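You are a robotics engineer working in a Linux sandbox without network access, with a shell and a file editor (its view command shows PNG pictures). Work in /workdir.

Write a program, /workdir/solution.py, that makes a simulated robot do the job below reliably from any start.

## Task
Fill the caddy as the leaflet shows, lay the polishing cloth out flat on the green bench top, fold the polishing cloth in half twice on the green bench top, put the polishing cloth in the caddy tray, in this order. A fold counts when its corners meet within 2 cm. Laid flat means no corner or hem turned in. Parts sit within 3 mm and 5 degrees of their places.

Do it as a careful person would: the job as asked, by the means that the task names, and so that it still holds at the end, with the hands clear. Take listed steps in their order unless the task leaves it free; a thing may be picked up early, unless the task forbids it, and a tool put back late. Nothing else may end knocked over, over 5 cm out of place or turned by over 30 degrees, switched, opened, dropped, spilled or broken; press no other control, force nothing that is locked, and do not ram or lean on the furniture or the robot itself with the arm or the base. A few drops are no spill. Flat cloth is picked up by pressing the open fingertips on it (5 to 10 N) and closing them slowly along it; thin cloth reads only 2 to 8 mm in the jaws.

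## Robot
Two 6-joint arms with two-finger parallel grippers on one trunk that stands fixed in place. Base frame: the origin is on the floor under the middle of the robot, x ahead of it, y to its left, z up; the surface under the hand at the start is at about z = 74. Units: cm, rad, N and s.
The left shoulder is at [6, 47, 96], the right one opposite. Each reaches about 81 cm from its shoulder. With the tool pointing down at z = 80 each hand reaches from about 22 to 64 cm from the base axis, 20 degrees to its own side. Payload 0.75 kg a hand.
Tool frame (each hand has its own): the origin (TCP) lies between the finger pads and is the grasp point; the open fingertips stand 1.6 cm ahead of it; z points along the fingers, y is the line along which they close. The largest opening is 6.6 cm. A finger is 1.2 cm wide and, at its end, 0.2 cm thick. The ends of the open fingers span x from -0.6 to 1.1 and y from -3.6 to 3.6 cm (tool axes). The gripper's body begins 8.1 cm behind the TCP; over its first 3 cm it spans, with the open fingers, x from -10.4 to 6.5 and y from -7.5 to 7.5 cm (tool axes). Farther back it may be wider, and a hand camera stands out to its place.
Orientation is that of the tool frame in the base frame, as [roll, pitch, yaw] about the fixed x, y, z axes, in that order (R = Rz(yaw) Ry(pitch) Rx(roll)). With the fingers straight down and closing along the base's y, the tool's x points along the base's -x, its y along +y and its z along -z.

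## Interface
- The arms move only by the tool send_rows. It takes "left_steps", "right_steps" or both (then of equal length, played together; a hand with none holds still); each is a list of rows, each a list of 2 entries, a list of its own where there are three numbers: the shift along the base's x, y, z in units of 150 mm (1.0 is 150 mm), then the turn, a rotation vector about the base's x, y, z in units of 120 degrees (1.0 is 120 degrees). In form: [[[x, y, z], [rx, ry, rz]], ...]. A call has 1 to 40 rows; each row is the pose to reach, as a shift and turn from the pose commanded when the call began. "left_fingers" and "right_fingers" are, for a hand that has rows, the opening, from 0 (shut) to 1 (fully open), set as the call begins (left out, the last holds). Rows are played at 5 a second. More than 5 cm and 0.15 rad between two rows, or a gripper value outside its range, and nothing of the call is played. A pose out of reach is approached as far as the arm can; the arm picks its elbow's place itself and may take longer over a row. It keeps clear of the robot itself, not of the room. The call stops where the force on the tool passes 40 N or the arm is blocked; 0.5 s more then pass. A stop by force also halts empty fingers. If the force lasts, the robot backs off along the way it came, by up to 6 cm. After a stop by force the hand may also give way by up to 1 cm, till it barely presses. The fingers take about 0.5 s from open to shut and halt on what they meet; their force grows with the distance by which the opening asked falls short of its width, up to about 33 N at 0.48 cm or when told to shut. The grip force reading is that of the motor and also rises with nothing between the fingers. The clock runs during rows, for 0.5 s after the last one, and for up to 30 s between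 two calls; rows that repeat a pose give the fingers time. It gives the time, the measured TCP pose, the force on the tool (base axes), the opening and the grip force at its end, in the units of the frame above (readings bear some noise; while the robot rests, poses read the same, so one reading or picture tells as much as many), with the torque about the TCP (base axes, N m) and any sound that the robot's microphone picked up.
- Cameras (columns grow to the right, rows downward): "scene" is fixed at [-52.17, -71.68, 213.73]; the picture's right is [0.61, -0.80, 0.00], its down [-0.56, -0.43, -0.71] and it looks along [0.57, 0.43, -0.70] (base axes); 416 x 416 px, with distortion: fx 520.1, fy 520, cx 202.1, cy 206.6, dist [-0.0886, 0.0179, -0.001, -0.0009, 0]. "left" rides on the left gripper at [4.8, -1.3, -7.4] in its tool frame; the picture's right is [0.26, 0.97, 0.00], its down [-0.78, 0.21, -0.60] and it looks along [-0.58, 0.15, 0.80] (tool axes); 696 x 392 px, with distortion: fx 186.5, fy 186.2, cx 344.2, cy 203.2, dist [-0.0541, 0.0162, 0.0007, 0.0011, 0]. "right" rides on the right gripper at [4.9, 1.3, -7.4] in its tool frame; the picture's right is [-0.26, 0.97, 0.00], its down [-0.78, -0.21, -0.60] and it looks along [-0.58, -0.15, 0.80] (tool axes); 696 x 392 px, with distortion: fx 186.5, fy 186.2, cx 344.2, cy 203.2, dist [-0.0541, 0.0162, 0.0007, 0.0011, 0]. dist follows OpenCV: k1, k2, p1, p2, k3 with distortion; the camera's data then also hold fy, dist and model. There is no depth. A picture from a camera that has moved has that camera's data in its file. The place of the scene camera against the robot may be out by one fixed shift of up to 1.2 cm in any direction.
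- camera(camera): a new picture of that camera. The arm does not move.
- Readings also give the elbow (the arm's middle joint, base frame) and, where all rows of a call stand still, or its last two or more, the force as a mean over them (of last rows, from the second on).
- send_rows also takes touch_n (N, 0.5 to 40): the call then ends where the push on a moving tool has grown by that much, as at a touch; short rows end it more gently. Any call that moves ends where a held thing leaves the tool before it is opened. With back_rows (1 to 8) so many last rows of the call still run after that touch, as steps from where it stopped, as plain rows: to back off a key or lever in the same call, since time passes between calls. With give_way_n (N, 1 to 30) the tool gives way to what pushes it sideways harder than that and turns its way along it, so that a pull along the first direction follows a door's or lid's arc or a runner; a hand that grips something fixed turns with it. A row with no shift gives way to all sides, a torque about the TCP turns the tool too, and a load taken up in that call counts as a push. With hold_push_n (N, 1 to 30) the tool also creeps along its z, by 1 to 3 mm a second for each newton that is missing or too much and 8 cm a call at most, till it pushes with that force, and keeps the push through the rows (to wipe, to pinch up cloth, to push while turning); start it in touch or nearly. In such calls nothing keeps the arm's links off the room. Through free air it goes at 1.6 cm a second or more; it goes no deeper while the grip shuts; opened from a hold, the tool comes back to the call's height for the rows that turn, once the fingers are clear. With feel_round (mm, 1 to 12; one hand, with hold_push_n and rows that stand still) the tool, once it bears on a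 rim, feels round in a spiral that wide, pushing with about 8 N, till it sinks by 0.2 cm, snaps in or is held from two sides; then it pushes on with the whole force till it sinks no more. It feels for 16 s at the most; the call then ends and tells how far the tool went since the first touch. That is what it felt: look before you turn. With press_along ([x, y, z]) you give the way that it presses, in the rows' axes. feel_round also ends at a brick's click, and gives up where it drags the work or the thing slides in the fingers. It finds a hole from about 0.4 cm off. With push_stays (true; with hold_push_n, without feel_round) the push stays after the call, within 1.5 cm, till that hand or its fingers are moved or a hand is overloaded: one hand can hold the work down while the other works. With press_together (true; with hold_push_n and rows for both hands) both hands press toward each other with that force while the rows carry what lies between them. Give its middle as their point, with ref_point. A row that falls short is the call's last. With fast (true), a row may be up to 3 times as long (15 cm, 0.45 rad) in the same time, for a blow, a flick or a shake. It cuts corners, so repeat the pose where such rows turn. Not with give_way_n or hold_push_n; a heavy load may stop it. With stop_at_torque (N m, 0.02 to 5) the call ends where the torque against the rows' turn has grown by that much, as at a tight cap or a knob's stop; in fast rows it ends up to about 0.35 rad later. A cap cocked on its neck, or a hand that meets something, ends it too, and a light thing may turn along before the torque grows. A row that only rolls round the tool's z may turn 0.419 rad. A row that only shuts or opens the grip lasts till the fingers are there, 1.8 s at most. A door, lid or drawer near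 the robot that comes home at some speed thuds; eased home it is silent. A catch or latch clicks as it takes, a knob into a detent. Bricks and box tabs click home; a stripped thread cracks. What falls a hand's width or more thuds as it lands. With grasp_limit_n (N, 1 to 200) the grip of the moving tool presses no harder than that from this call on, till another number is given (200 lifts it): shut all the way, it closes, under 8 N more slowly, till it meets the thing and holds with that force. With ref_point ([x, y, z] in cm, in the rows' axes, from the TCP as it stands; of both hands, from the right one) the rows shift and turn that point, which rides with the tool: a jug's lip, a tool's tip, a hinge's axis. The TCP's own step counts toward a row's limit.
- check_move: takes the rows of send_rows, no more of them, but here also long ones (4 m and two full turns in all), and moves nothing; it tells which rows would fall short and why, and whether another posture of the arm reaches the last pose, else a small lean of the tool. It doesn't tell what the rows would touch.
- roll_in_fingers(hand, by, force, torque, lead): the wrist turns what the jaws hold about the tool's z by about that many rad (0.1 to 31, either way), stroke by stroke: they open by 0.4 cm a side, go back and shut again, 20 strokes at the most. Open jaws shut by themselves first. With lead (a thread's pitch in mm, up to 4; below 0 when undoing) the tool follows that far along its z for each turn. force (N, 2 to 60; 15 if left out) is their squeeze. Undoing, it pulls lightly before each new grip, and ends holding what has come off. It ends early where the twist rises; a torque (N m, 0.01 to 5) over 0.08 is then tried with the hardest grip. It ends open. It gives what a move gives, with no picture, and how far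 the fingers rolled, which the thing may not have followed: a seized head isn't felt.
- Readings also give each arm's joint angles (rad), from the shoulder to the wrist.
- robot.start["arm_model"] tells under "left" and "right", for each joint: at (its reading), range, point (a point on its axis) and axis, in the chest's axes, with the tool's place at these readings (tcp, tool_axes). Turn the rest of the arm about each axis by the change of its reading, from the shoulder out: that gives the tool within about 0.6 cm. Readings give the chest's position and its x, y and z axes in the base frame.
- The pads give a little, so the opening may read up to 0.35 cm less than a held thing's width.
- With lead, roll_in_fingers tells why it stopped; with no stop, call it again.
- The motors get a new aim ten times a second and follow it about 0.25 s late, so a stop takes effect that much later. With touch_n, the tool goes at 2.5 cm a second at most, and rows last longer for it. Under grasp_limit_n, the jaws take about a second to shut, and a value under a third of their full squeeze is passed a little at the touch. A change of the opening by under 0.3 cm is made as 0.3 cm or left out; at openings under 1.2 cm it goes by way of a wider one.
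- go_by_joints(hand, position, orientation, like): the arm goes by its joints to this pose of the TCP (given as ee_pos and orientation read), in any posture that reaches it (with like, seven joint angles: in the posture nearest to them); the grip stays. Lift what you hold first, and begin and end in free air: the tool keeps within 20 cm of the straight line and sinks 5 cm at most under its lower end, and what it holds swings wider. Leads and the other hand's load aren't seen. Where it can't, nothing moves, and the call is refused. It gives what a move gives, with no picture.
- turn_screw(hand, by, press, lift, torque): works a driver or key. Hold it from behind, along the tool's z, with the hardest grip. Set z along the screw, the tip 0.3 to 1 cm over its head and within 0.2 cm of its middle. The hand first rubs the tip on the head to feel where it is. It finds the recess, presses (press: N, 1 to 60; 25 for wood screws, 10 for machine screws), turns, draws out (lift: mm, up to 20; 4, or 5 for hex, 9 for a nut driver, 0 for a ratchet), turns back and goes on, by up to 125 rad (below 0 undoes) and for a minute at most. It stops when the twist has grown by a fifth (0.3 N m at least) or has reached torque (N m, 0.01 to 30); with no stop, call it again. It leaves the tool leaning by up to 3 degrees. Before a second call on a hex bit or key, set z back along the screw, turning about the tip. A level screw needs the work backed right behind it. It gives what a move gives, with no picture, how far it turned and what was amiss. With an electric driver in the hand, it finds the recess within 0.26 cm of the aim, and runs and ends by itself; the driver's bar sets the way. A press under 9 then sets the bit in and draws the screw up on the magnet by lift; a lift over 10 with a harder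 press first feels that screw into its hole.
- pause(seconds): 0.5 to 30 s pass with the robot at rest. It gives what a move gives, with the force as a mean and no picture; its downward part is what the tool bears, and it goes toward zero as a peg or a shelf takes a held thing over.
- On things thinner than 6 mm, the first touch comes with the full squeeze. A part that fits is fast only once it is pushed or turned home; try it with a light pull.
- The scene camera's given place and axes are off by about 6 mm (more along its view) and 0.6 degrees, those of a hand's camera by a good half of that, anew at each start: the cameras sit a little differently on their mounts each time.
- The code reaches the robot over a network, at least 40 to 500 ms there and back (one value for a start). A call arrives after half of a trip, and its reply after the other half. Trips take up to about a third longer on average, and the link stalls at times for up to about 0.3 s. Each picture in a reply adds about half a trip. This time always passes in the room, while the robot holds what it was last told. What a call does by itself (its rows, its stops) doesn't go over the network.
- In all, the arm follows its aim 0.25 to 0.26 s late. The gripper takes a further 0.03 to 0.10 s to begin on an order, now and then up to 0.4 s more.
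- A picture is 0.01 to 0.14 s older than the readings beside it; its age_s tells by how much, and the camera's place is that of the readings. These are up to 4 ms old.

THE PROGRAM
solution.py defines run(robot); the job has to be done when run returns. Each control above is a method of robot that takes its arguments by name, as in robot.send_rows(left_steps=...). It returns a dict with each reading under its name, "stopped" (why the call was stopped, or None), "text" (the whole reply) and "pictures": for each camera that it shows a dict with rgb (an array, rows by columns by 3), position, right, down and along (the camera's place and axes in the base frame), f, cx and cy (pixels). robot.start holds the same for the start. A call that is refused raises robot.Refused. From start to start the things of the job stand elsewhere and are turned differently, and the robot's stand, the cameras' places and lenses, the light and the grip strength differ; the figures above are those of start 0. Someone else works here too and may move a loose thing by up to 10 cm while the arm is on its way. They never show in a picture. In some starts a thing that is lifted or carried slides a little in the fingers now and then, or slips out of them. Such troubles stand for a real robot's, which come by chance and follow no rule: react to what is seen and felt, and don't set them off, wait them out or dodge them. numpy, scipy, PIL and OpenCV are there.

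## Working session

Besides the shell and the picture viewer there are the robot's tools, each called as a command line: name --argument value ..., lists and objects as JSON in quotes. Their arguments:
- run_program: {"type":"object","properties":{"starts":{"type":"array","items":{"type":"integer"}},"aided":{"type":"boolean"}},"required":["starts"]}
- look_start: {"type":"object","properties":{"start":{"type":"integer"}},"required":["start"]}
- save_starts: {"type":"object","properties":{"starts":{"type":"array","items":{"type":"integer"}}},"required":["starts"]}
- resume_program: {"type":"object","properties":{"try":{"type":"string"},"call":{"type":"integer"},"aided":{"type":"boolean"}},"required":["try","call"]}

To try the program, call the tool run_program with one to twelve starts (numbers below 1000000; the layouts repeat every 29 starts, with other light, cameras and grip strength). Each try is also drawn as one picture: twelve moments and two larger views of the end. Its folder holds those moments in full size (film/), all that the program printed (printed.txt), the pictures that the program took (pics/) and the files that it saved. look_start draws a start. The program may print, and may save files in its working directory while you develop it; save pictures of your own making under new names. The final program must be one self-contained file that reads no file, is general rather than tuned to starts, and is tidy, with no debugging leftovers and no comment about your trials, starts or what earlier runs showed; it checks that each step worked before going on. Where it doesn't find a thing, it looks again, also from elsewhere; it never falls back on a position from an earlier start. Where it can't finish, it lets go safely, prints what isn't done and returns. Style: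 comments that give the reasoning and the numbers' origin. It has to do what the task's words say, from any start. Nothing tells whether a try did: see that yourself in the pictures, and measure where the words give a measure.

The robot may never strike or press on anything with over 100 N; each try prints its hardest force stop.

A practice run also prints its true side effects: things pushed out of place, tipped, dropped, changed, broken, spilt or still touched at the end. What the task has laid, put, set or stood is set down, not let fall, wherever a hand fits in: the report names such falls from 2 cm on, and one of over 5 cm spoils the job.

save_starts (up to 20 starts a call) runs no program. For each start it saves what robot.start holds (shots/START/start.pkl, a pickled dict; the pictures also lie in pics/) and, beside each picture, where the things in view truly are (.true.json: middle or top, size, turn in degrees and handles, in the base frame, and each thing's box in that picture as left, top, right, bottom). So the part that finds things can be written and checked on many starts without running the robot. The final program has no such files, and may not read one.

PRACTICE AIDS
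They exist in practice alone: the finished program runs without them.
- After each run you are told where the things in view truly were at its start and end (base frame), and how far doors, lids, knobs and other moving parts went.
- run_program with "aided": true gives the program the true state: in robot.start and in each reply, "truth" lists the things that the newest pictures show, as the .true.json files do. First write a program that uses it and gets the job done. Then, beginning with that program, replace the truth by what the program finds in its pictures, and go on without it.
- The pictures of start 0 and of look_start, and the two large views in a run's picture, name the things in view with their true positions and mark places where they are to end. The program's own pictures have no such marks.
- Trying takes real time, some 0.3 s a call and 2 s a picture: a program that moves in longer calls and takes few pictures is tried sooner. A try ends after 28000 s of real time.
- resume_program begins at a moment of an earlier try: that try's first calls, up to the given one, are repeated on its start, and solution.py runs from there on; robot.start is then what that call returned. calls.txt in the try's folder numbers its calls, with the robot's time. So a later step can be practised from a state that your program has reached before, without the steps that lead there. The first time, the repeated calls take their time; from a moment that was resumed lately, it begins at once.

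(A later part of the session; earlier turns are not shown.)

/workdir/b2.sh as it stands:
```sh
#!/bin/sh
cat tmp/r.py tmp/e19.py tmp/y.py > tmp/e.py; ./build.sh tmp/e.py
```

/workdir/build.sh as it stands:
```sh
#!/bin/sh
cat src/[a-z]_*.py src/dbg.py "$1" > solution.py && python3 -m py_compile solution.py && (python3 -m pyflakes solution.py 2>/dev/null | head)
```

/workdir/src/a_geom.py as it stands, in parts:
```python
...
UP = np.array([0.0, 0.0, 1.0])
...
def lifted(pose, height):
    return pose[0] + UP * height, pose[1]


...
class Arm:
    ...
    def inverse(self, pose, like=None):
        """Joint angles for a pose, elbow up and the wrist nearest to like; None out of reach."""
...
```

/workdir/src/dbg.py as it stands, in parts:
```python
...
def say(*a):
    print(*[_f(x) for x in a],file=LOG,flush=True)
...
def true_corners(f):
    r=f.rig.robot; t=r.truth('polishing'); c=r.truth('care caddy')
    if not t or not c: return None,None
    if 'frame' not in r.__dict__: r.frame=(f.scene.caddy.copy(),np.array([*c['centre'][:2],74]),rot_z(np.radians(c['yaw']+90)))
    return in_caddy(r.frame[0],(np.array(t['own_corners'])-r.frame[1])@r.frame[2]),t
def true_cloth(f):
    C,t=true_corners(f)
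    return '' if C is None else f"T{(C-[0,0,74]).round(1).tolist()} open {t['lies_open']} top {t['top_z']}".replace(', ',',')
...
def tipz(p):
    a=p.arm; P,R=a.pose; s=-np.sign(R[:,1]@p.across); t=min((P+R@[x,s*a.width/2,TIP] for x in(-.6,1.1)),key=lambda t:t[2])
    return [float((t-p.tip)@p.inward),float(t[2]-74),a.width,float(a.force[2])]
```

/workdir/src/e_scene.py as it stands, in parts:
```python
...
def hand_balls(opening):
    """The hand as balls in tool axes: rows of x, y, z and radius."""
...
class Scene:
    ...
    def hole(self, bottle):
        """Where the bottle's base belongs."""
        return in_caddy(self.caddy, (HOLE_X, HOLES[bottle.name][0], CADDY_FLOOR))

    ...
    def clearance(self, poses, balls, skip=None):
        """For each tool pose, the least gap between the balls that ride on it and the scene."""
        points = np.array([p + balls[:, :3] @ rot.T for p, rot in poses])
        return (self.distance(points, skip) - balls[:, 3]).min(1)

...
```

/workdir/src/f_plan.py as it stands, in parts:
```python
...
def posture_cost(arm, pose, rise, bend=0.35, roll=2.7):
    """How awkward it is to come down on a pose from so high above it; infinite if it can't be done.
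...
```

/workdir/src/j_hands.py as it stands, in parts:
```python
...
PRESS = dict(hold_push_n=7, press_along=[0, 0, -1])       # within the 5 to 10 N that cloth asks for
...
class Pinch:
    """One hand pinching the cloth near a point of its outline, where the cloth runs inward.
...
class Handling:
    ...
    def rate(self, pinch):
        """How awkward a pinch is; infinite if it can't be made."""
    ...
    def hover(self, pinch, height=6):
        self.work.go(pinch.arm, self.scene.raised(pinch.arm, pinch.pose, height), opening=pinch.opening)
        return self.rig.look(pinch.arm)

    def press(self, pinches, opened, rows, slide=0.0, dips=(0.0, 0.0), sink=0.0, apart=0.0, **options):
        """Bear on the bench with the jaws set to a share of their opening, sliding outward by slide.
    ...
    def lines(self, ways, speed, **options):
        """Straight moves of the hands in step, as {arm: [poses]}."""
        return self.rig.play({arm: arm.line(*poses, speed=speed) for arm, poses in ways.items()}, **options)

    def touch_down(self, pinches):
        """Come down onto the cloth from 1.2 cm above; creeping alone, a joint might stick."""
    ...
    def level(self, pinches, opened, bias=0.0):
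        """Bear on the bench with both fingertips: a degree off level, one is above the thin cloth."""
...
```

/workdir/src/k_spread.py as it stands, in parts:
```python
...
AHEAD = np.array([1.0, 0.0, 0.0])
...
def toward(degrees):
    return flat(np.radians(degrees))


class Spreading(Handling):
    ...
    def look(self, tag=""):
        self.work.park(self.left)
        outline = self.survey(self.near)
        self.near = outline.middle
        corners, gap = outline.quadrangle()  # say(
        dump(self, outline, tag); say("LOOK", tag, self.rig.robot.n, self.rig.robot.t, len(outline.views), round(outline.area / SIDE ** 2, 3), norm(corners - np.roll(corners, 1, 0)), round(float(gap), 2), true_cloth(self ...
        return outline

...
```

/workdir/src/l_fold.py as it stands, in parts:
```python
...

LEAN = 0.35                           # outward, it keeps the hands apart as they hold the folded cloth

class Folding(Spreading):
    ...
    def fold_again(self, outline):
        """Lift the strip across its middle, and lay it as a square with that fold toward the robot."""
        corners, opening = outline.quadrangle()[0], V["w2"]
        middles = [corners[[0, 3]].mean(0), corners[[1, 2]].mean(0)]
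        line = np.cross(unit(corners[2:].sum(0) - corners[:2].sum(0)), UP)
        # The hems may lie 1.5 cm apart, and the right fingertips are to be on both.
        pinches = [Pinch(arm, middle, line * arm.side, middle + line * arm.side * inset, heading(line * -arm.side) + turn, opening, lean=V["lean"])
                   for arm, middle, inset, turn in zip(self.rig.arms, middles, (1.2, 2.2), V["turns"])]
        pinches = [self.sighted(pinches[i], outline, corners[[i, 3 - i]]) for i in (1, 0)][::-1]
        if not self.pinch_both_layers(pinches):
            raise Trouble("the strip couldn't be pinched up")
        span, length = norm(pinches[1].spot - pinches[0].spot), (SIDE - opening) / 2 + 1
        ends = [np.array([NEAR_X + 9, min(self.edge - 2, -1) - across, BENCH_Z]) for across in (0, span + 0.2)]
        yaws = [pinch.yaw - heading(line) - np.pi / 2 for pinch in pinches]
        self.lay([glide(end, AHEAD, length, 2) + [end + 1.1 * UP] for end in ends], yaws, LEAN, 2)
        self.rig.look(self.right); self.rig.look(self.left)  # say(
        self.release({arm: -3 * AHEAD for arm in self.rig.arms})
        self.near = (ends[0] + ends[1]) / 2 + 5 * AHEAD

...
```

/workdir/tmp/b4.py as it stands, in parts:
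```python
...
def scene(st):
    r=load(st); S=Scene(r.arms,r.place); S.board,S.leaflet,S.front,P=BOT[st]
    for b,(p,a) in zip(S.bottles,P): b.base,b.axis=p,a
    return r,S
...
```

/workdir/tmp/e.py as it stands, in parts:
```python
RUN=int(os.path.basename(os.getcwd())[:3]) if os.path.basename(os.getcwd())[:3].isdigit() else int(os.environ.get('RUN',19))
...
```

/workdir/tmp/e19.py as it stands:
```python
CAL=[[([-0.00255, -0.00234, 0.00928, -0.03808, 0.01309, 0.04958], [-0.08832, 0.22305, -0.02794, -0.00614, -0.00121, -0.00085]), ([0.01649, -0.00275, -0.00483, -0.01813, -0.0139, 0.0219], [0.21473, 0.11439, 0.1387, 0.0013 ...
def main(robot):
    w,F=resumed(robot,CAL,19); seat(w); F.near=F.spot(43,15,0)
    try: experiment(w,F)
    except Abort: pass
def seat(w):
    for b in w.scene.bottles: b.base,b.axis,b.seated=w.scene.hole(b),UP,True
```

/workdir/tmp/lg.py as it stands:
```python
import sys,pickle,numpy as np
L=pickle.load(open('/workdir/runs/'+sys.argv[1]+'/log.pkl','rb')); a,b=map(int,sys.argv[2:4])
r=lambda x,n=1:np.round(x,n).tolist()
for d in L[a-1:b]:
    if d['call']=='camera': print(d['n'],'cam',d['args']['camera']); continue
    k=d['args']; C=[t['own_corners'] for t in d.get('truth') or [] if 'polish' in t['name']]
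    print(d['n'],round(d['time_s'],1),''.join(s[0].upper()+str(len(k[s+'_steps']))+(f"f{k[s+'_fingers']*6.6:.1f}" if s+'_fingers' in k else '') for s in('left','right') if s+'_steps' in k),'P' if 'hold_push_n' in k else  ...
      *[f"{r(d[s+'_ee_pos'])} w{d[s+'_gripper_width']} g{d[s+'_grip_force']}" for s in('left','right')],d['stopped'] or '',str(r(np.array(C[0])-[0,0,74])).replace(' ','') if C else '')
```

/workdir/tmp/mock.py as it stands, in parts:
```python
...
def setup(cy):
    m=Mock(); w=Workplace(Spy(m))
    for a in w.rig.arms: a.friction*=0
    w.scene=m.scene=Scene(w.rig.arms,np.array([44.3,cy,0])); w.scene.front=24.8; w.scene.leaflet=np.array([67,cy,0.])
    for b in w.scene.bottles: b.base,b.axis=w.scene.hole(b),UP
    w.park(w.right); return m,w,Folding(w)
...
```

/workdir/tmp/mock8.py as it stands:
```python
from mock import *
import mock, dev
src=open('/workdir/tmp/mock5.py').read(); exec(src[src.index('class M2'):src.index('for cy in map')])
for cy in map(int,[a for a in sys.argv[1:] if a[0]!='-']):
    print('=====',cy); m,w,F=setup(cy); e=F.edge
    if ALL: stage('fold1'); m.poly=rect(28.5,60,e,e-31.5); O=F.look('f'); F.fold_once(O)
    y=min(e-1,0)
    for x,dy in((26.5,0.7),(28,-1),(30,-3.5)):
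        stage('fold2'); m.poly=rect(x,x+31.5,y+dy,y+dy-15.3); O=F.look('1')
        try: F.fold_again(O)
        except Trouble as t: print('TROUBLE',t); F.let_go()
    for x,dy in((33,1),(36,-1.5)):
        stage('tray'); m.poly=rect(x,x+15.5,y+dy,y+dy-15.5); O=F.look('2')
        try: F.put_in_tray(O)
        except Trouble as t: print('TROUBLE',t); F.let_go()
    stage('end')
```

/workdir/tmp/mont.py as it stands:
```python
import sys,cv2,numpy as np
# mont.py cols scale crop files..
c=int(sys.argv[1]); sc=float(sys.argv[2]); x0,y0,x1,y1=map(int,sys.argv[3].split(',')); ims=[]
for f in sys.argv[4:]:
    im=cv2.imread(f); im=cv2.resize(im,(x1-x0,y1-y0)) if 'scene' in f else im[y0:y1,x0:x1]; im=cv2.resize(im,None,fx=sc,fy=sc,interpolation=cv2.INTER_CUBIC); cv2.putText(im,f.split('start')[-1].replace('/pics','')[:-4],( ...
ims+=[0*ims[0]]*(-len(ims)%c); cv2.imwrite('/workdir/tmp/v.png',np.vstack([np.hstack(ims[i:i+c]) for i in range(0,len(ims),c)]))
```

```bash
cd /workdir/tmp; cat > q1.py <<'E'
from mock import *
m,w,F=setup(19)
for x,y in((43,-1),(44,-3),(45.75,-4.7),(45.75,-7)):
  for yaw in(np.pi/2,-np.pi/2):
    p=Pinch(F.left,np.array([x,y+1.2,74]),toward(-90),np.array([x,y,74]),yaw,6.5,lean=.3)
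    print(x,y,round(yaw,1),round(p.tilt,2),F.rate(p),posture_cost(p.arm,p.pose,6,.22,2.88),np.round(F.left.inverse(p.pose),2))
E
python3 q1.py; grep -n "def posture_cost" -A14 ../src/*.py; grep -n "def reaches" -A8 ../src/a_geom.py;  grep -n "def hand_balls" -A18 ../src/e_scene.py
```

```text
43 -1 1.6 0.3 0.892360756377649 0.13927545905337976 [0.85 1.01 0.97 0.24 0.95 2.3 ]
43 -1 -1.6 0.3 0.5811312836141226 0.0652308248532256 [ 0.86  1.02  0.94  0.24  0.97 -0.83]
44 -3 1.6 0.37 1.0005359548350203 0.14357503221524925 [0.84 1.07 0.87 0.3  0.95 2.27]
44 -3 -1.6 0.37 0.6886851588471677 0.07238939907218941 [ 0.85  1.08  0.83  0.29  0.96 -0.86]
45.75 -4.7 1.6 0.58 inf 0.1584264108472459 [0.79 1.08 0.91 0.57 0.8  2.03]
45.75 -4.7 -1.6 0.58 1.023362256742144 0.11006632877247385 [ 0.8   1.09  0.89  0.56  0.81 -1.09]
45.75 -7 1.6 0.79 inf 0.21244022719808203 [0.78 1.1  0.97 0.93 0.68 1.71]
45.75 -7 -1.6 0.79 1.371343775077096 0.1823046891399454 [ 0.78  1.1   0.96  0.92  0.69 -1.4 ]
../src/f_plan.py:28:def posture_cost(arm, pose, rise, bend=0.35, roll=2.7):
../src/f_plan.py-29-    """How awkward it is to come down on a pose from so high above it; infinite if it can't be done.
../src/f_plan.py-30-
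../src/f_plan.py-31-    The wrist must stay bent, as straightened it is singular and the arm can't follow a line.
../src/f_plan.py-32-    """
../src/f_plan.py-33-    cost = 0.0
../src/f_plan.py-34-    for at in (pose, lifted(pose, rise)):
../src/f_plan.py-35-        q = arm.inverse(at)
../src/f_plan.py-36-        if q is None or q[4] < bend or not arm.within_limits(q) or abs(q[5]) > roll:
../src/f_plan.py-37-            return np.inf
../src/f_plan.py-38-        cost = max(cost, 2 * max(0.7 - q[4], 0) + 2 * max(0.75 - q[2], 0) + 0.1 * abs(q[3]) + 0.05 * abs(q[5]))
../src/f_plan.py-39-    return cost
../src/f_plan.py-40-
../src/f_plan.py-41-
../src/f_plan.py-42-class Planner:
199:    def reaches(self, pose, like=None):
200-        q = self.inverse(pose, like)
201-        return q is not None and self.within_limits(q)
202-
203-    def read(self, reply):
204-        value = lambda key: reply[self.name + "_" + key]
205-        self.q = np.delete(np.array(value("joint angles")), 2)
206-        # The pose is read more finely than the angles are, so the angles are refined from it.
207-        fine = self.inverse((np.array(value("ee_pos")),
9:def hand_balls(opening):
10-    """The hand as balls in tool axes: rows of x, y, z and radius."""
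11-    balls = []
12-    for z in (TIP, 0.8, 0.0, -1.0, -2.2, -3.5, -5.0, -6.5):        # the fingers' wedges
13-        back = TIP - z
14-        xs = np.linspace(-0.6 - 0.195 * back, min(0.9 + 0.3 * back, 2.9), 3)
15-        balls += [(x, side * (opening / 2 + y), z, 0.0) for x in xs for side in (1, -1)
16-                  for y in (0.0, min(0.25 + 0.37 * back, 2.6))]
17-    # Within the spans that the robot's description gives, the body is a cross: the fingers' rail,
18-    # and a bar from the motor's housing to the camera. Behind it is the wrist.
19-    balls += [(x, y, -8.7, 1.0) for x in np.linspace(-9.8, 5.9, 9) for y in np.linspace(-6.9, 6.9, 8)
20-              if abs(x) < 4 or abs(y) < 3]
21-    balls += [(x, y, z, 1.0) for x, half in ((-10.2, 3), (-3, 6.9), (3, 6.9)) for y in np.linspace(-half, half, 4)
22-              for z in (-11, -13.5)]
23-    balls += [(5.8, y, -7.0, 1.2) for y in (-3.0, -1.0, 1.0, 3.0)]
24-    return np.array(balls + [(0, 0, z, 4.5) for z in (-13, -17, -21)])
25-
26-
27-class Scene:
```

```bash
cd /workdir/tmp; for t in "(0,0)" "(-3.1416,0)" "(0,3.1416)" "(-3.1416,3.1416)" "(0,0.1)"; do echo "## $t"; sed "s/^for cy in map(int,\[a/dev.V.update(turns=$t); dev.LEAN=.42\nfor cy in map(int,[a/; s/in ((33,1),(36,-1.5))/in ()/" mock8.py > q2.py; python3 q2.py 14 19 -f | grep -v "^--\|==" | cut -c1-120; done
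```

```text
## (0,0)
  MOCK hands 1.8 [ 44.63 -14.35  85.78]
  MOCK straight right 1.5 [ 34.88 -15.46  76.81] [ 0.84  0.45  2.12 -0.12  0.15  2.53]
  MOCK hands 1.9 [ 45.41 -15.55  85.34]
TROUBLE the left hand can't reach the cloth's side
  MOCK hands 1.9 [ 45.36 -13.6   85.21]
TROUBLE the left hand can't reach the cloth's side
## (-3.1416,0)
  MOCK hands -0.0 [42.24 -2.98 84.05]
  MOCK hands -0.2 [ 42.17 -14.3   78.62]
  MOCK hands -0.2 [ 42.15 -14.3   76.84]
  MOCK hands -0.2 [ 42.15 -14.3   75.76]
  MOCK hands -0.2 [ 42.15 -14.3   75.76]
  MOCK hands -0.2 [ 42.15 -14.3   75.76]
  MOCK hands -0.2 [ 42.15 -14.3   76.01]
  MOCK hands -0.2 [42.24 -3.18 76.65]
  MOCK hands -0.2 [42.24 -3.18 76.65]
  MOCK hands -0.2 [ 42.15 -14.3   76.51]
  MOCK hands -0.2 [ 42.15 -14.3   76.51]
  MOCK hands -0.2 [ 42.15 -14.3   76.99]
  MOCK hands -0.1 [ 42.16 -14.41  79.81]
  MOCK hands 1.0 [ 47.26 -15.29  86.75]
  MOCK hands 2.0 [37.15 -2.45 76.56]
  MOCK hands 2.0 [ 37.04 -15.47  76.56]
  MOCK hands 1.8 [ 34.19 -15.42  79.18]
  MOCK straight right 1.5 [ 34.88 -15.46  76.81] [ 0.84  0.45  2.12 -0.12  0.15  2.53]
  MOCK hands 1.7 [ 43.71 -15.9   77.11]
  MOCK hands 1.7 [ 43.71 -15.9   76.84]
  MOCK hands 1.7 [ 43.71 -15.9   75.76]
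  MOCK hands 1.7 [ 43.71 -15.9   75.76]
  MOCK hands 1.7 [ 43.71 -15.9   75.76]
  MOCK hands 1.7 [ 43.71 -15.9   76.01]
  MOCK hands 1.7 [43.8  -4.65 76.72]
  MOCK hands 1.7 [43.8  -4.65 76.72]
  MOCK hands 1.7 [ 43.71 -15.9   76.51]
  MOCK hands 1.7 [ 43.71 -15.9   76.51]
  MOCK hands 1.7 [ 43.71 -15.9   76.99]
  MOCK hands 0.4 [ 45.41 -15.55  85.3 ]
  MOCK hands 0.9 [ 47.26 -15.15  86.75]
  MOCK hands 1.9 [37.15 -2.45 76.56]
  MOCK hands 1.9 [ 37.04 -15.33  76.56]
  MOCK hands 1.7 [ 34.19 -15.28  79.18]
TROUBLE the left hand can't reach the cloth's side
  MOCK hands -0.1 [42.23 -0.99 84.05]
  MOCK hands -0.2 [ 42.26 -12.3   78.62]
  MOCK hands -0.2 [ 42.26 -12.3   76.84]
  MOCK hands -0.2 [ 42.26 -12.3   75.76]
  MOCK hands -0.2 [ 42.26 -12.3   75.76]
  MOCK hands -0.2 [ 42.26 -12.3   75.76]
  MOCK hands -0.2 [ 42.26 -12.3   76.01]
  MOCK hands -0.2 [42.33 -1.19 76.65]
  MOCK hands -0.2 [42.33 -1.19 76.65]
  MOCK hands -0.2 [ 42.26 -12.3   76.51]
  MOCK hands -0.2 [ 42.26 -12.3   76.51]
  MOCK hands -0.2 [ 42.26 -12.3   76.99]
  MOCK hands -0.2 [ 42.27 -12.4   79.82]
  MOCK hands 0.8 [ 47.46 -13.27  86.84]
  MOCK hands 1.9 [37.14 -0.45 76.56]
  MOCK hands 1.9 [ 37.06 -13.46  76.56]
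  MOCK hands 1.8 [ 34.2  -13.39  80.64]
  MOCK hands 0.0 [43.8  -2.71 84.05]
  MOCK hands 0.1 [ 43.79 -14.08  83.15]
  MOCK hands 0.7 [ 43.7  -13.9   76.84]
  MOCK hands 0.7 [ 43.7  -13.9   75.76]
  MOCK hands 0.7 [ 43.7  -13.9   75.76]
  MOCK hands 0.7 [ 43.7  -13.9   75.76]
  MOCK hands 0.7 [ 43.7  -13.9   76.01]
  MOCK hands 0.7 [43.8  -2.78 76.69]
  MOCK hands 0.7 [43.8  -2.78 76.69]
  MOCK hands 0.7 [ 43.7  -13.9   76.51]
  MOCK hands 0.7 [ 43.7  -13.9   76.51]
  MOCK hands 0.7 [ 43.7  -13.9   76.99]
  MOCK hands 0.2 [ 45.35 -13.57  85.17]
  MOCK hands 0.7 [ 47.46 -13.16  86.84]
  MOCK hands 1.8 [37.14 -0.45 76.56]
  MOCK hands 1.8 [ 37.06 -13.35  76.56]
  MOCK hands 1.7 [ 34.2  -13.28  80.64]
  MOCK hands 0.5 [ 47.88 -15.14  86.93]
  MOCK hands 0.7 [ 49.2  -13.18  87.87]
  MOCK hands 1.9 [37.14 -0.45 76.56]
  MOCK hands 1.9 [ 37.06 -13.38  76.56]
  MOCK hands 1.7 [ 34.2  -13.31  80.64]
## (0,3.1416)
  MOCK hands -0.0 [42.24 -2.5  83.91]
  MOCK hands -0.2 [ 42.25 -13.82  78.76]
  MOCK hands -0.2 [ 42.25 -13.82  76.98]
  MOCK hands -0.2 [ 42.25 -13.82  75.9 ]
  MOCK hands -0.2 [ 42.25 -13.82  75.9 ]
  MOCK hands -0.2 [ 42.25 -13.82  75.9 ]
  MOCK hands -0.2 [ 42.25 -13.82  76.15]
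  MOCK hands -0.2 [42.14 -2.7  76.51]
  MOCK hands -0.2 [42.14 -2.7  76.51]
  MOCK hands -0.2 [ 42.25 -13.82  76.65]
  MOCK hands -0.2 [ 42.25 -13.82  76.65]
  MOCK hands -0.2 [ 42.25 -13.82  77.14]
  MOCK hands -0.7 [ 44.71 -14.    85.89]
  MOCK hands 0.4 [ 47.26 -15.29  86.75]
  MOCK hands 1.6 [37.15 -2.45 76.56]
  MOCK hands 1.6 [ 37.04 -15.47  76.56]
  MOCK hands 1.4 [ 34.21 -15.41  80.64]
  MOCK straight right 1.5 [ 34.88 -15.46  76.81] [ 0.84  0.45  2.12 -0.12  0.15 -0.62]
  MOCK hands 1.3 [43.8 -4.  83.9]
  MOCK hands 1.0 [ 43.81 -15.42  77.25]
  MOCK hands 1.0 [ 43.81 -15.42  75.9 ]
  MOCK hands 1.0 [ 43.81 -15.42  75.9 ]
  MOCK hands 1.0 [ 43.81 -15.42  75.9 ]
  MOCK hands 1.0 [ 43.81 -15.42  75.9 ]
  MOCK hands 1.0 [ 43.81 -15.42  76.65]
  MOCK hands 1.0 [43.7 -4.2 76.5]
  MOCK hands 1.0 [43.7 -4.2 76.5]
  MOCK hands 1.0 [ 43.81 -15.42  76.65]
  MOCK hands 1.0 [ 43.81 -15.42  76.65]
  MOCK hands 1.0 [ 43.81 -15.42  80.05]
  MOCK hands -0.8 [ 45.5  -15.18  85.46]
  MOCK hands 0.3 [ 47.26 -15.15  86.75]
  MOCK hands 1.4 [37.15 -2.45 76.56]
  MOCK hands 1.4 [ 37.04 -15.33  76.56]
  MOCK hands 1.2 [ 34.21 -15.28  80.64]
TROUBLE the left hand can't reach the cloth's side
  MOCK hands -0.1 [42.23 -0.52 83.91]
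  MOCK hands -0.1 [ 42.27 -11.82  83.3 ]
  MOCK hands -0.0 [ 42.36 -11.82  75.9 ]
  MOCK hands -0.0 [ 42.36 -11.82  75.9 ]
  MOCK hands -0.0 [ 42.36 -11.82  75.9 ]
  MOCK hands -0.0 [ 42.36 -11.82  75.9 ]
  MOCK hands -0.0 [ 42.36 -11.82  76.65]
  MOCK hands -0.0 [42.23 -0.52 76.51]
  MOCK hands -0.0 [42.23 -0.52 76.51]
  MOCK hands -0.0 [ 42.36 -11.82  76.65]
  MOCK hands -0.0 [ 42.36 -11.82  76.65]
  MOCK hands -0.0 [ 42.36 -11.82  80.05]
  MOCK hands -0.5 [ 44.53 -12.04  85.69]
  MOCK hands 0.5 [ 47.46 -13.47  86.84]
  MOCK hands 1.8 [37.14 -0.45 76.56]
  MOCK hands 1.8 [ 37.06 -13.66  76.56]
  MOCK hands 1.6 [ 34.2  -13.59  80.64]
  MOCK hands -0.0 [43.8  -2.25 83.91]
  MOCK hands -0.1 [ 43.81 -13.42  77.25]
  MOCK hands -0.1 [ 43.81 -13.42  75.9 ]
  MOCK hands -0.1 [ 43.81 -13.42  75.9 ]
  MOCK hands -0.1 [ 43.81 -13.42  75.9 ]
  MOCK hands -0.1 [ 43.81 -13.42  75.9 ]
  MOCK hands -0.1 [ 43.81 -13.42  76.65]
  MOCK hands -0.1 [43.7  -2.25 76.51]
  MOCK hands -0.1 [43.7  -2.25 76.51]
  MOCK hands -0.1 [ 43.81 -13.42  76.65]
  MOCK hands -0.1 [ 43.81 -13.42  76.65]
  MOCK hands -0.1 [ 43.81 -13.42  80.05]
  MOCK hands -0.7 [ 45.45 -13.24  85.33]
  MOCK hands 0.3 [ 49.2  -13.33  87.87]
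  MOCK hands 1.7 [37.14 -0.45 76.56]
  MOCK hands 1.7 [ 37.06 -13.53  76.56]
  MOCK hands 1.5 [ 34.2  -13.46  80.64]
TROUBLE the left hand can't reach the cloth's side
## (-3.1416,3.1416)
  MOCK hands -1.3 [42.24 -2.98 84.05]
  MOCK hands -1.3 [ 42.25 -13.82  83.3 ]
  MOCK hands -1.2 [ 42.25 -13.82  76.98]
  MOCK hands -1.2 [ 42.25 -13.82  75.9 ]
  MOCK hands -1.2 [ 42.25 -13.82  75.9 ]
  MOCK hands -1.2 [ 42.25 -13.82  75.9 ]
  MOCK hands -1.2 [ 42.25 -13.82  76.15]
  MOCK hands -1.2 [42.24 -3.18 76.65]
  MOCK hands -1.2 [42.24 -3.18 76.65]
  MOCK hands -1.2 [ 42.25 -13.82  76.65]
  MOCK hands -1.2 [ 42.25 -13.82  76.65]
  MOCK hands -1.2 [ 42.25 -13.82  77.14]
  MOCK hands -1.7 [ 48.38 -14.58  89.39]
  MOCK hands -1.3 [ 48.95 -15.28  87.69]
  MOCK hands -1.1 [37.15 -2.45 76.56]
  MOCK hands -1.1 [ 37.04 -15.47  76.56]
  MOCK hands -1.2 [ 34.21 -15.41  80.64]
  MOCK straight right 1.5 [ 34.88 -15.46  76.81] [ 0.84  0.45  2.12 -0.12  0.15 -0.62]
  MOCK hands -0.8 [35.46 -1.13 84.08]
  MOCK hands -1.7 [43.8  -4.45 88.  ]
  MOCK hands -1.4 [ 43.81 -15.44  77.76]
  MOCK hands -1.4 [ 43.81 -15.42  76.98]
  MOCK hands -1.4 [ 43.81 -15.42  75.9 ]
  MOCK hands -1.4 [ 43.81 -15.42  75.9 ]
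  MOCK hands -1.4 [ 43.81 -15.42  75.9 ]
  MOCK hands -1.4 [ 43.81 -15.42  76.15]
  MOCK hands -1.4 [43.8  -4.65 76.72]
  MOCK hands -1.4 [43.8  -4.65 76.72]
  MOCK hands -1.4 [ 43.81 -15.42  76.65]
  MOCK hands -1.4 [ 43.81 -15.42  76.65]
  MOCK hands -1.4 [ 43.81 -15.42  77.14]
  MOCK hands -1.7 [ 48.68 -15.14  89.15]
  MOCK hands -1.4 [ 48.95 -15.15  87.69]
  MOCK hands -1.1 [37.15 -2.45 76.56]
  MOCK hands -1.1 [ 37.04 -15.33  76.56]
  MOCK hands -1.2 [ 34.21 -15.28  80.64]
  MOCK hands -0.9 [35.46 -1.13 84.08]
TROUBLE the left hand can't reach the cloth's side
  MOCK hands -1.3 [42.23 -0.99 84.05]
  MOCK hands -1.3 [ 42.27 -11.82  83.3 ]
  MOCK hands -1.2 [ 42.36 -11.82  75.9 ]
  MOCK hands -1.2 [ 42.36 -11.82  75.9 ]
  MOCK hands -1.2 [ 42.36 -11.82  75.9 ]
  MOCK hands -1.2 [ 42.36 -11.82  75.9 ]
  MOCK hands -1.2 [ 42.36 -11.82  76.65]
  MOCK hands -1.2 [42.33 -1.19 76.65]
  MOCK hands -1.2 [42.33 -1.19 76.65]
  MOCK hands -1.2 [ 42.36 -11.82  76.65]
  MOCK hands -1.2 [ 42.36 -11.82  76.65]
  MOCK hands -1.2 [ 42.36 -11.82  80.05]
  MOCK hands -1.8 [ 50.08 -12.89  90.32]
  MOCK hands -1.5 [ 50.58 -13.29  88.98]
  MOCK hands -1.3 [37.14 -0.45 76.56]
  MOCK hands -1.3 [ 37.06 -13.46  76.56]
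  MOCK hands -1.4 [ 34.18 -13.4   79.18]
  MOCK hands -0.8 [35.48  0.92 84.1 ]
  MOCK hands -1.4 [43.8  -2.71 84.05]
  MOCK hands -1.7 [ 43.8  -13.51  80.28]
  MOCK hands -1.6 [ 43.8  -13.42  75.9 ]
  MOCK hands -1.6 [ 43.8  -13.42  75.9 ]
  MOCK hands -1.6 [ 43.8  -13.42  75.9 ]
  MOCK hands -1.6 [ 43.8  -13.42  75.9 ]
  MOCK hands -1.6 [ 43.8  -13.42  76.65]
  MOCK hands -1.6 [43.8  -2.78 76.69]
  MOCK hands -1.6 [43.8  -2.78 76.69]
  MOCK hands -1.6 [ 43.8  -13.42  76.65]
  MOCK hands -1.6 [ 43.8  -13.42  76.65]
  MOCK hands -1.6 [ 43.8  -13.42  80.05]
  MOCK hands -1.9 [ 50.26 -13.18  90.22]
  MOCK hands -1.6 [ 50.58 -13.18  88.98]
  MOCK hands -1.3 [37.14 -0.45 76.56]
  MOCK hands -1.3 [ 37.06 -13.35  76.56]
  MOCK hands -1.4 [ 34.18 -13.29  79.18]
  MOCK hands -0.9 [35.48  0.92 84.1 ]
  MOCK hands -0.3 [45.82 -4.63 84.14]
  MOCK hands -0.6 [ 45.76 -15.93  77.76]
  MOCK hands -0.6 [ 45.76 -15.92  76.98]
  MOCK hands -0.6 [ 45.76 -15.92  75.9 ]
  MOCK hands -0.6 [ 45.76 -15.92  75.9 ]
  MOCK hands -0.6 [ 45.76 -15.92  75.9 ]
  MOCK hands -0.6 [ 45.76 -15.92  76.15]
  MOCK hands -0.6 [45.72 -4.83 76.74]
  MOCK hands -0.6 [45.72 -4.83 76.74]
  MOCK hands -0.6 [ 45.76 -15.92  76.65]
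  MOCK hands -0.6 [ 45.76 -15.92  76.65]
  MOCK hands -0.6 [ 45.76 -15.92  77.14]
  MOCK hands -1.8 [ 50.55 -13.91  90.01]
  MOCK hands -1.6 [ 50.58 -13.21  88.98]
  MOCK hands -1.3 [37.14 -0.45 76.56]
  MOCK hands -1.3 [ 37.06 -13.38  76.56]
  MOCK hands -1.4 [ 34.18 -13.32  79.18]
  MOCK hands -0.9 [35.48  0.92 84.1 ]
## (0,0.1)
  MOCK hands 2.0 [ 42.14 -14.3   77.11]
  MOCK hands 2.0 [ 42.14 -14.3   75.76]
  MOCK hands 2.0 [ 42.14 -14.3   75.76]
  MOCK hands 2.0 [ 42.14 -14.3   75.76]
  MOCK hands 2.0 [ 42.14 -14.3   75.76]
  MOCK hands 2.0 [ 42.14 -14.3   76.51]
  MOCK hands 2.0 [42.14 -2.7  76.51]
  MOCK hands 2.0 [42.14 -2.7  76.51]
  MOCK hands 2.0 [ 42.14 -14.3   76.51]
  MOCK hands 2.0 [ 42.14 -14.3   76.51]
  MOCK hands 2.0 [ 42.14 -14.3   79.91]
  MOCK straight right 1.5 [ 34.88 -15.46  76.81] [ 0.84  0.45  2.12 -0.12  0.15  2.43]
TROUBLE the left hand can't reach the cloth's side
TROUBLE the left hand can't reach the cloth's side
```

```bash
cd /workdir; sed -i 's/^LEAN = 0.35 /LEAN = 0.42 /; s/yaws = \[pinch.yaw - heading(line) - np.pi \/ 2 for pinch in pinches\]/yaws = (np.pi \/ 2, 0.08 - np.pi \/ 2)   # turned a little, the right hand keeps its camera off the left one/' src/l_fold.py; ./b2.sh; cd tmp; cat > q1.py <<'E'
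from mock import *
m,w,F=setup(19)
for x,y in((45.6,-3),(45.75,-3.6),(45.75,-4.2),(45.75,-4.7)):
    p=Pinch(F.left,np.array([x,y+1.2,74]),toward(-90),np.array([x,y,74]),np.pi/2,6.5,lean=.3)
    b=hand_balls(6.5); b=b[b[:,2]<-.9]; g=[F.scene.clearance([lifted(p.pose,.5)],b[i:i+1])[0] for i in range(len(b))]
    print(x,y,round(p.tilt,2),F.rate(p),min(g),b[np.argmin(g)])
E
python3 q1.py
```

```text
45.6 -3 0.44 1.1045128474245907 2.0714226034537995 [-9.8  -2.96 -8.7   1.  ]
45.75 -3.6 0.51 1.2127029476028626 1.1368021497742955 [-9.8  -2.96 -8.7   1.  ]
45.75 -4.2 0.51 1.2135362152387592 1.004233841496101 [-9.8  -2.96 -8.7   1.  ]
45.75 -4.7 0.58 inf 0.07374507564120147 [-9.8  -2.96 -8.7   1.  ]
```

resume_program --try "034_start482" --call 149 --aided true

```text
start 482: the program ran to its end; ended at 463 s after 67 calls; force stops 0; side effects: polishing cloth is still touched; picture: runs/036_start482/film.png
truly, at the start (base frame, cm): lemon oil bottle middle [50.4, 42.7, 79.9], turned 168.0 degrees; paste wax jar middle [51.6, 35.4, 78.2], turned -148.0 degrees; nut lubricant stick middle [36.6, 48.6, 75.0], turned -3.0 degrees; lacquer gloss bottle middle [57.1, 50.9, 75.6], turned 176.0 degrees; string cleaner bottle middle [66.1, 36.6, 76.6], turned 118.0 degrees; polishing cloth middle [43.0, -33.9, 76.1], its own corners [[38.2, -29.5, 74.1], [34.2, -37.4, 74.4], [49.4, -34.6, 74.1], [48.4, -23.7, 74.1]], 21% lying open; green bench top top [64.8, -1.5, 74.0], turned 90.0 degrees; caddy tray top [40.3, 19.0, 74.6], turned -90.0 degrees; care caddy middle [44.3, 19.0, 75.6], turned -90.0 degrees; brown work board middle [45.9, 38.4, 74.6], turned -94.0 degrees; caddy leaflet middle [78.0, 25.5, 87.3], turned -92.0 degrees
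truly, at the end (base frame, cm): lemon oil bottle middle [50.4, 42.7, 79.9], turned 168.0 degrees; paste wax jar middle [51.6, 35.4, 78.2], turned -148.0 degrees; nut lubricant stick middle [36.6, 48.6, 75.0], turned -3.0 degrees; lacquer gloss bottle middle [57.1, 50.9, 75.6], turned 176.0 degrees; string cleaner bottle middle [66.1, 36.6, 76.6], turned 118.0 degrees; polishing cloth middle [36.5, 21.7, 92.4], its own corners [[42.0, 16.2, 86.4], [43.1, 19.2, 90.3], [38.3, 19.8, 80.8], [37.6, 16.8, 83.7]], 9% lying open; green bench top top [64.8, -1.5, 74.0], turned 90.0 degrees; caddy tray top [40.3, 19.0, 74.6], turned -90.0 degrees; care caddy middle [44.3, 19.0, 75.6], turned -90.0 degrees; brown work board middle [45.9, 38.4, 74.6], turned -94.0 degrees; caddy leaflet middle [78.0, 25.5, 87.3], turned -92.0 degrees
```

```bash
cd /workdir; cut -c1-230 runs/036_start482/log.txt; ls runs/036_start482/pics/*.png | xargs -n1 basename | tr '\n' ' '
```

```text
LOOK fold1 7 360.3 2 0.52 [32.15, 16.08, 31.73, 15.52] 0.73 T[[61.3,-17.0,0.2],[29.8,-17.4,0.1],[29.8,-17.7,0.3],[61.1,-18.1,0.1]] open 0.51 top 75.6
  sighted right 9 [0.2, -0.2] [0.6, -0.4] -0.39 [0.9200000166893005, 0.9599999785423279] [45.42, -16.05, 74.2] 17.19
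  sighted left 11 [-0.2, -0.4] [0.6, -1.2] 0.59 [0.9200000166893005, 0.9399999976158142] [45.23, -3.65, 74.2] 29.22
   level [0.53, 0.18]
   level [0.01, 0.39]
   level [0.11, 0.45]
   level [0.01, 0.17]
  step [[4.81, 14.1], [4.88, 12.9]] T[[60.8,-17.1,0.2],[30.5,-17.3,0.1],[31.0,-18.0,0.2],[60.5,-18.2,0.3]] open 0.47 top 76.0
  step [[3.33, 12.6], [3.33, 12.2]] T[[60.5,-17.2,0.1],[30.6,-16.9,0.1],[31.9,-18.3,0.1],[59.2,-18.3,0.2]] open 0.46 top 76.0
  risen [[-0.16, -0.07, -0.01], [-0.18, 0.18, 0.2]] T[[60.2,-17.4,0.1],[30.5,-16.8,0.1],[31.7,-18.1,0.2],[58.8,-18.5,0.3]] open 0.46 top 76.0
  shut [0.33, 1.0] T[[59.0,-16.3,0.1],[30.2,-14.6,0.1],[33.0,-17.6,0.1],[57.1,-17.4,0.1]] open 0.42 top 76.9
  up [0.26, 0.93] 396.5 T[[59.0,-15.2,0.1],[30.2,-14.1,0.1],[32.8,-17.1,0.1],[57.4,-16.2,0.1]] open 0.43 top 78.9
  hang 401.1 [90.0, -85.0] 12.4 T[[57.7,-5.8,0.1],[46.3,-3.0,0.1],[51.5,-11.9,1.2],[55.1,-10.5,2.3]] open 0.15 top 91.0
  laid T[[53.5,-5.6,0.1],[45.7,-2.9,0.1],[48.1,-12.1,0.1],[50.2,-11.7,0.1]] open 0.26 top 78.5
LOOK fold2 42 422.1 1 0.27 [14.7, 16.93, 16.26, 17.84] 2.01 T[[53.4,-6.2,0.2],[45.7,-3.1,0.1],[48.0,-12.6,0.2],[50.0,-12.1,0.1]] open 0.28 top 78.5
  side 0.21 [41.89, 2.71, 74.2] 0.0 [0.84, 0.86, 1.26, 0.15, 0.81, 1.01]
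  down [-0.5, 0.18, 5.07, 11.4]
  shoved [0.39, 0.23, 5.03, 7.6] T[[53.7,-6.3,0.2],[45.7,-3.1,0.1],[48.0,-12.7,0.1],[50.1,-12.5,0.1]] open 0.27 top 77.9
  shut [3.33, 0.52, 0.59, 10.3] T[[53.5,-6.2,0.2],[45.7,-3.1,0.1],[48.0,-12.7,0.1],[50.3,-11.3,0.1]] open 0.25 top 78.3
  up 0.33 T[[53.3,-5.5,0.2],[45.6,-2.7,0.1],[48.2,-12.0,0.1],[50.4,-10.6,0.1]] open 0.25 top 78.8
  drawn [40.26, 9.69, 80.74] T[[49.0,2.9,0.2],[44.0,8.5,0.2],[43.1,-2.4,0.1],[45.6,-1.5,0.1]] open 0.21 top 83.8
  drawn [40.2, 15.6, 81.09] T[[49.2,7.0,2.6],[46.0,12.3,1.0],[43.3,3.4,0.1],[45.5,4.3,0.4]] open 0.22 top 84.2
  drawn [39.9, 26.43, 76.05] T[[49.4,17.5,0.8],[47.8,21.3,0.7],[43.6,12.4,0.9],[45.8,13.0,0.7]] open 0.25 top 79.5
  in tray T[[49.3,21.2,0.9],[46.0,26.8,0.7],[43.1,15.7,0.7],[45.4,16.2,0.7]] open 0.21 top 84.9
185_right.png 186_left.png 187_right.png 190_right.png 192_right.png 194_right.png 196_left.png 208_right.png 209_left.png 217_right.png 218_left.png 220_scene.png 222_right.png 223_left.png 229_right.png 232_left.png 236_left.png 238_left.png 240_left.png 242_left.png 244_scene.png 245_left.png 247_scene.png 248_left.png 250_scene.png 251_left.png 255_left.png 
```

```bash
cd /workdir/runs/036_start482/pics; python3 /workdir/tmp/mont.py 3 0.9 90,0,600,392 194_right.png 208_right.png 217_right.png 196_left.png 209_left.png 218_left.png 222_right.png 223_left.png 229_right.png; cd /workdir; python3 tmp/lg.py 036_start482 11 42 | cut -c1-200
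```

```text
11 cam left
12 373.7 L7R7  [45.2, -4.7, 77.6] w6.47 g0.0 [45.4, -17.3, 76.5] w6.51 g0.1  [[61.0,-17.9,0.2],[29.5,-17.9,0.1],[29.4,-18.2,0.3],[60.7,-19.0,0.1]]
13 374.8 R2  [45.2, -4.8, 77.6] w6.47 g0.0 [46.0, -16.8, 77.0] w6.51 g0.0  [[61.0,-17.9,0.2],[29.5,-17.9,0.1],[29.4,-18.2,0.3],[60.7,-19.0,0.1]]
14 375.8 R2  [45.2, -4.8, 77.6] w6.47 g0.1 [46.0, -17.0, 77.0] w6.51 g0.1  [[61.0,-17.9,0.2],[29.5,-17.9,0.1],[29.4,-18.2,0.3],[60.7,-19.0,0.1]]
15 377.5 L5R5  [45.5, -4.9, 76.5] w6.47 g0.1 [45.9, -16.9, 75.9] w6.51 g0.0  [[61.0,-17.9,0.2],[29.6,-17.9,0.1],[29.5,-18.2,0.3],[60.7,-19.0,0.1]]
16 378.9 L4f6.5R4f6.5 P [45.6, -5.0, 76.4] w6.51 g0.3 [45.9, -16.9, 75.9] w6.55 g0.4  [[61.0,-17.9,0.2],[29.7,-17.9,0.1],[29.6,-18.2,0.3],[60.7,-19.0,0.2]]
17 380.2 L3f6.5R3f6.5 P [45.6, -5.0, 76.4] w6.51 g0.6 [46.0, -16.9, 75.9] w6.55 g0.2  [[61.0,-17.9,0.2],[29.7,-17.9,0.1],[29.6,-18.2,0.3],[60.7,-19.0,0.2]]
18 381.6 L3f6.5R3f6.5 P [45.6, -5.1, 76.4] w6.51 g0.0 [46.0, -16.8, 75.9] w6.55 g0.0  [[61.0,-17.9,0.2],[29.7,-17.9,0.1],[29.6,-18.2,0.3],[60.7,-19.0,0.2]]
19 383.5 L3f4.9R3f4.9 P [45.6, -5.3, 76.4] w4.81 g0.5 [46.1, -16.8, 75.8] w4.88 g0.1  [[60.5,-18.0,0.2],[30.2,-17.8,0.1],[30.6,-18.5,0.2],[60.1,-19.1,0.3]]
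20 385.2 L3f3.3R3f3.3 P [45.6, -5.5, 76.4] w3.33 g0.4 [46.1, -16.7, 75.8] w3.33 g0.0  [[60.2,-18.1,0.1],[30.3,-17.4,0.1],[31.5,-18.8,0.1],[58.8,-19.2,0.2]]
21 386.8 L4R4  [45.2, -4.9, 76.4] w3.33 g0.0 [45.6, -16.8, 75.9] w3.37 g0.1  [[59.9,-18.3,0.1],[30.2,-17.3,0.1],[31.3,-18.6,0.2],[58.4,-19.4,0.3]]
22 cam right
23 cam left
24 389.7 L3f0.0  [45.1, -4.8, 76.4] w0.37 g20.3 [45.4, -16.7, 75.9] w3.15 g0.9  [[59.4,-16.8,0.1],[29.9,-15.2,0.1],[31.0,-16.6,0.1],[58.0,-17.7,0.2]]
25 390.8 L2f0.0  [45.1, -4.8, 76.5] w0.33 g19.9 [45.4, -16.7, 75.9] w3.11 g1.2  [[59.4,-16.8,0.1],[29.9,-15.2,0.1],[31.0,-16.6,0.1],[57.9,-17.7,0.2]]
26 391.9 L2f0.0  [45.1, -4.8, 76.5] w0.33 g19.4 [45.4, -16.7, 75.9] w3.15 g1.7  [[59.3,-16.8,0.1],[29.9,-15.1,0.1],[31.0,-16.5,0.1],[57.9,-17.7,0.2]]
27 393.6 R3f0.0  [45.1, -4.8, 76.5] w0.33 g20.1 [45.3, -16.5, 76.0] w1.0 g19.0  [[58.7,-17.2,0.1],[29.9,-15.1,0.1],[32.6,-18.1,0.1],[56.8,-18.2,0.1]]
28 394.6 R2f0.0  [45.1, -4.8, 76.5] w0.33 g20.3 [45.3, -16.5, 76.0] w1.0 g19.3  [[58.7,-17.2,0.1],[29.9,-15.1,0.1],[32.7,-18.1,0.1],[56.8,-18.2,0.1]]
29 396.5 L6R6  [44.8, -4.4, 78.5] w0.26 g19.9 [45.2, -16.8, 78.7] w0.93 g17.9  [[58.7,-16.1,0.1],[29.9,-14.6,0.1],[32.5,-17.6,0.1],[57.1,-17.1,0.1]]
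30 cam right
31 cam left
32 401.1 L17R17  [52.2, -1.6, 91.3] w0.26 g20.1 [52.6, -14.4, 90.6] w0.93 g18.1  [[57.5,-6.7,0.1],[46.1,-3.7,0.1],[51.2,-12.7,1.2],[54.8,-11.3,2.3]]
33 cam scene
34 405.4 L16R16  [36.8, -0.8, 77.9] w0.26 g19.6 [37.0, -14.6, 77.0] w0.3 g5.5  [[53.3,-6.4,0.1],[45.5,-3.6,0.1],[47.8,-12.8,0.1],[49.9,-12.5,0.1]]
35 cam right
36 cam left
37 407.9 L3f2.4  [36.6, -1.0, 77.9] w2.37 g0.0 [37.2, -15.0, 76.8] w0.3 g4.8  [[53.4,-6.8,0.2],[45.5,-3.8,0.1],[47.8,-13.3,0.1],[50.0,-12.9,0.1]]
38 409.4 R3f2.4  [36.6, -1.0, 77.9] w2.37 g0.0 [37.2, -15.2, 76.8] w2.41 g0.0  [[53.4,-6.8,0.2],[45.5,-3.8,0.1],[47.8,-13.3,0.1],[50.0,-12.9,0.1]]
39 411.7 L8R8  [34.5, -0.9, 83.8] w2.37 g0.1 [34.5, -15.3, 83.1] w2.41 g0.1  [[53.2,-7.0,0.2],[45.5,-3.8,0.1],[47.7,-13.3,0.2],[49.7,-12.9,0.1]]
40 416.4 L20  [37.2, 54.0, 100.9] w2.37 g0.0 [34.5, -15.2, 83.2] w2.41 g0.1  [[53.2,-7.0,0.2],[45.5,-3.8,0.1],[47.7,-13.3,0.2],[49.7,-12.9,0.1]]
41 422.1 R25f0.0  [37.1, 54.0, 100.9] w2.37 g0.1 [33.4, -17.5, 114.5] w0.0 g15.6  [[53.2,-7.0,0.2],[45.5,-3.8,0.1],[47.7,-13.3,0.2],[49.7,-12.9,0.1]]
42 cam right
```

View /workdir/tmp/v.png

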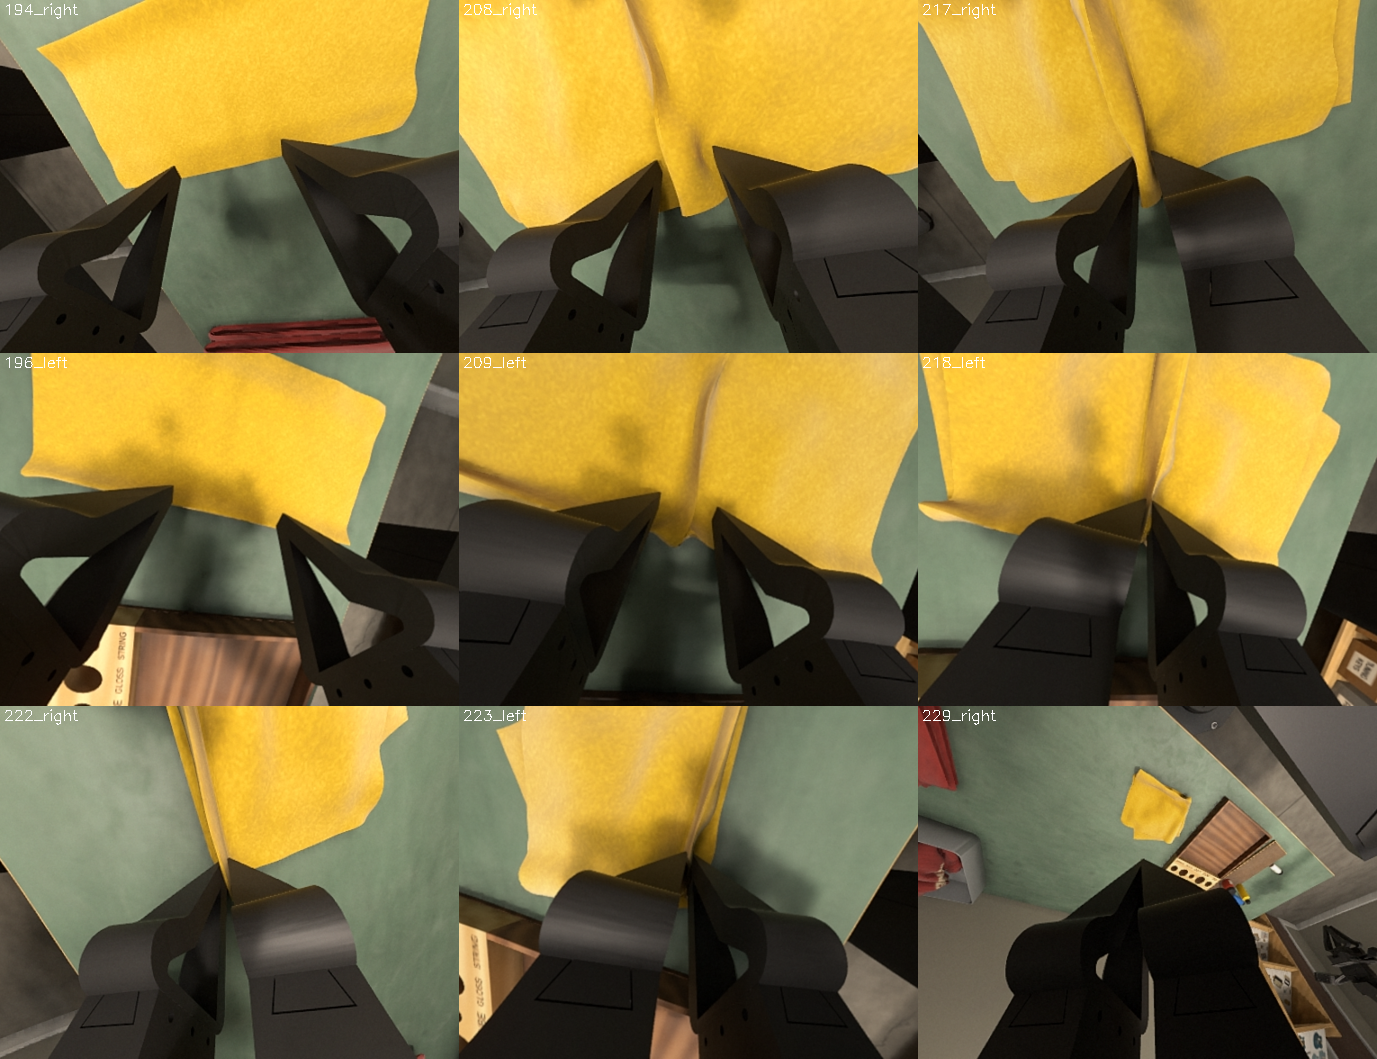

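```bash
cd /workdir
cat > tmp/y.py <<'E'
def seat(w):
    for b in w.scene.bottles: b.base,b.axis,b.seated=w.scene.hole(b),UP,True
def trial(F,x,y,w,force,steps,lean=0.0,yaw=-np.pi/2,seed=0):
    a=F.right; tip=np.array([x,y,74.]); p=Pinch(a,tip,AHEAD,tip,yaw,w,lean=lean)
    say('TRIAL',x,w,force,steps,F.rate(p),true_cloth(F))
    F.hover(p); F.touch_down([p])
    if seed:
        F.level([p],1,.035); say('  seat',tipz(p)); F.press([p],1,4,slide=-seed); say('  seeded',tipz(p),true_cloth(F)); F.rig.look(a)
    F.level([p],1); PRESS['hold_push_n']=force; F.press([p],1,4)
    for o in steps:
        F.press([p],o/w,2 if o else 4); say('   step',a.width,a.force[2],F.rig.robot.t,true_cloth(F))
    F.lines({a:[lifted(a.pose,4)]},6,hold=1); F.rig.look(a); say('  up',a.width,true_cloth(F))
def experiment(w,F):
    F.rig.look(F.right); C=true_corners(F)[0]; y=C[1:3,1].mean()+2.2
    if RUN==37: trial(F,45.5,y,6.5,22,(4.9,3.3,1.7,0),.2)
    if RUN==38: trial(F,44,y,6.5,10,(4.9,3.3,1.7,0),.2,seed=2)
E
./b2.sh
```

```text
(no output)
```

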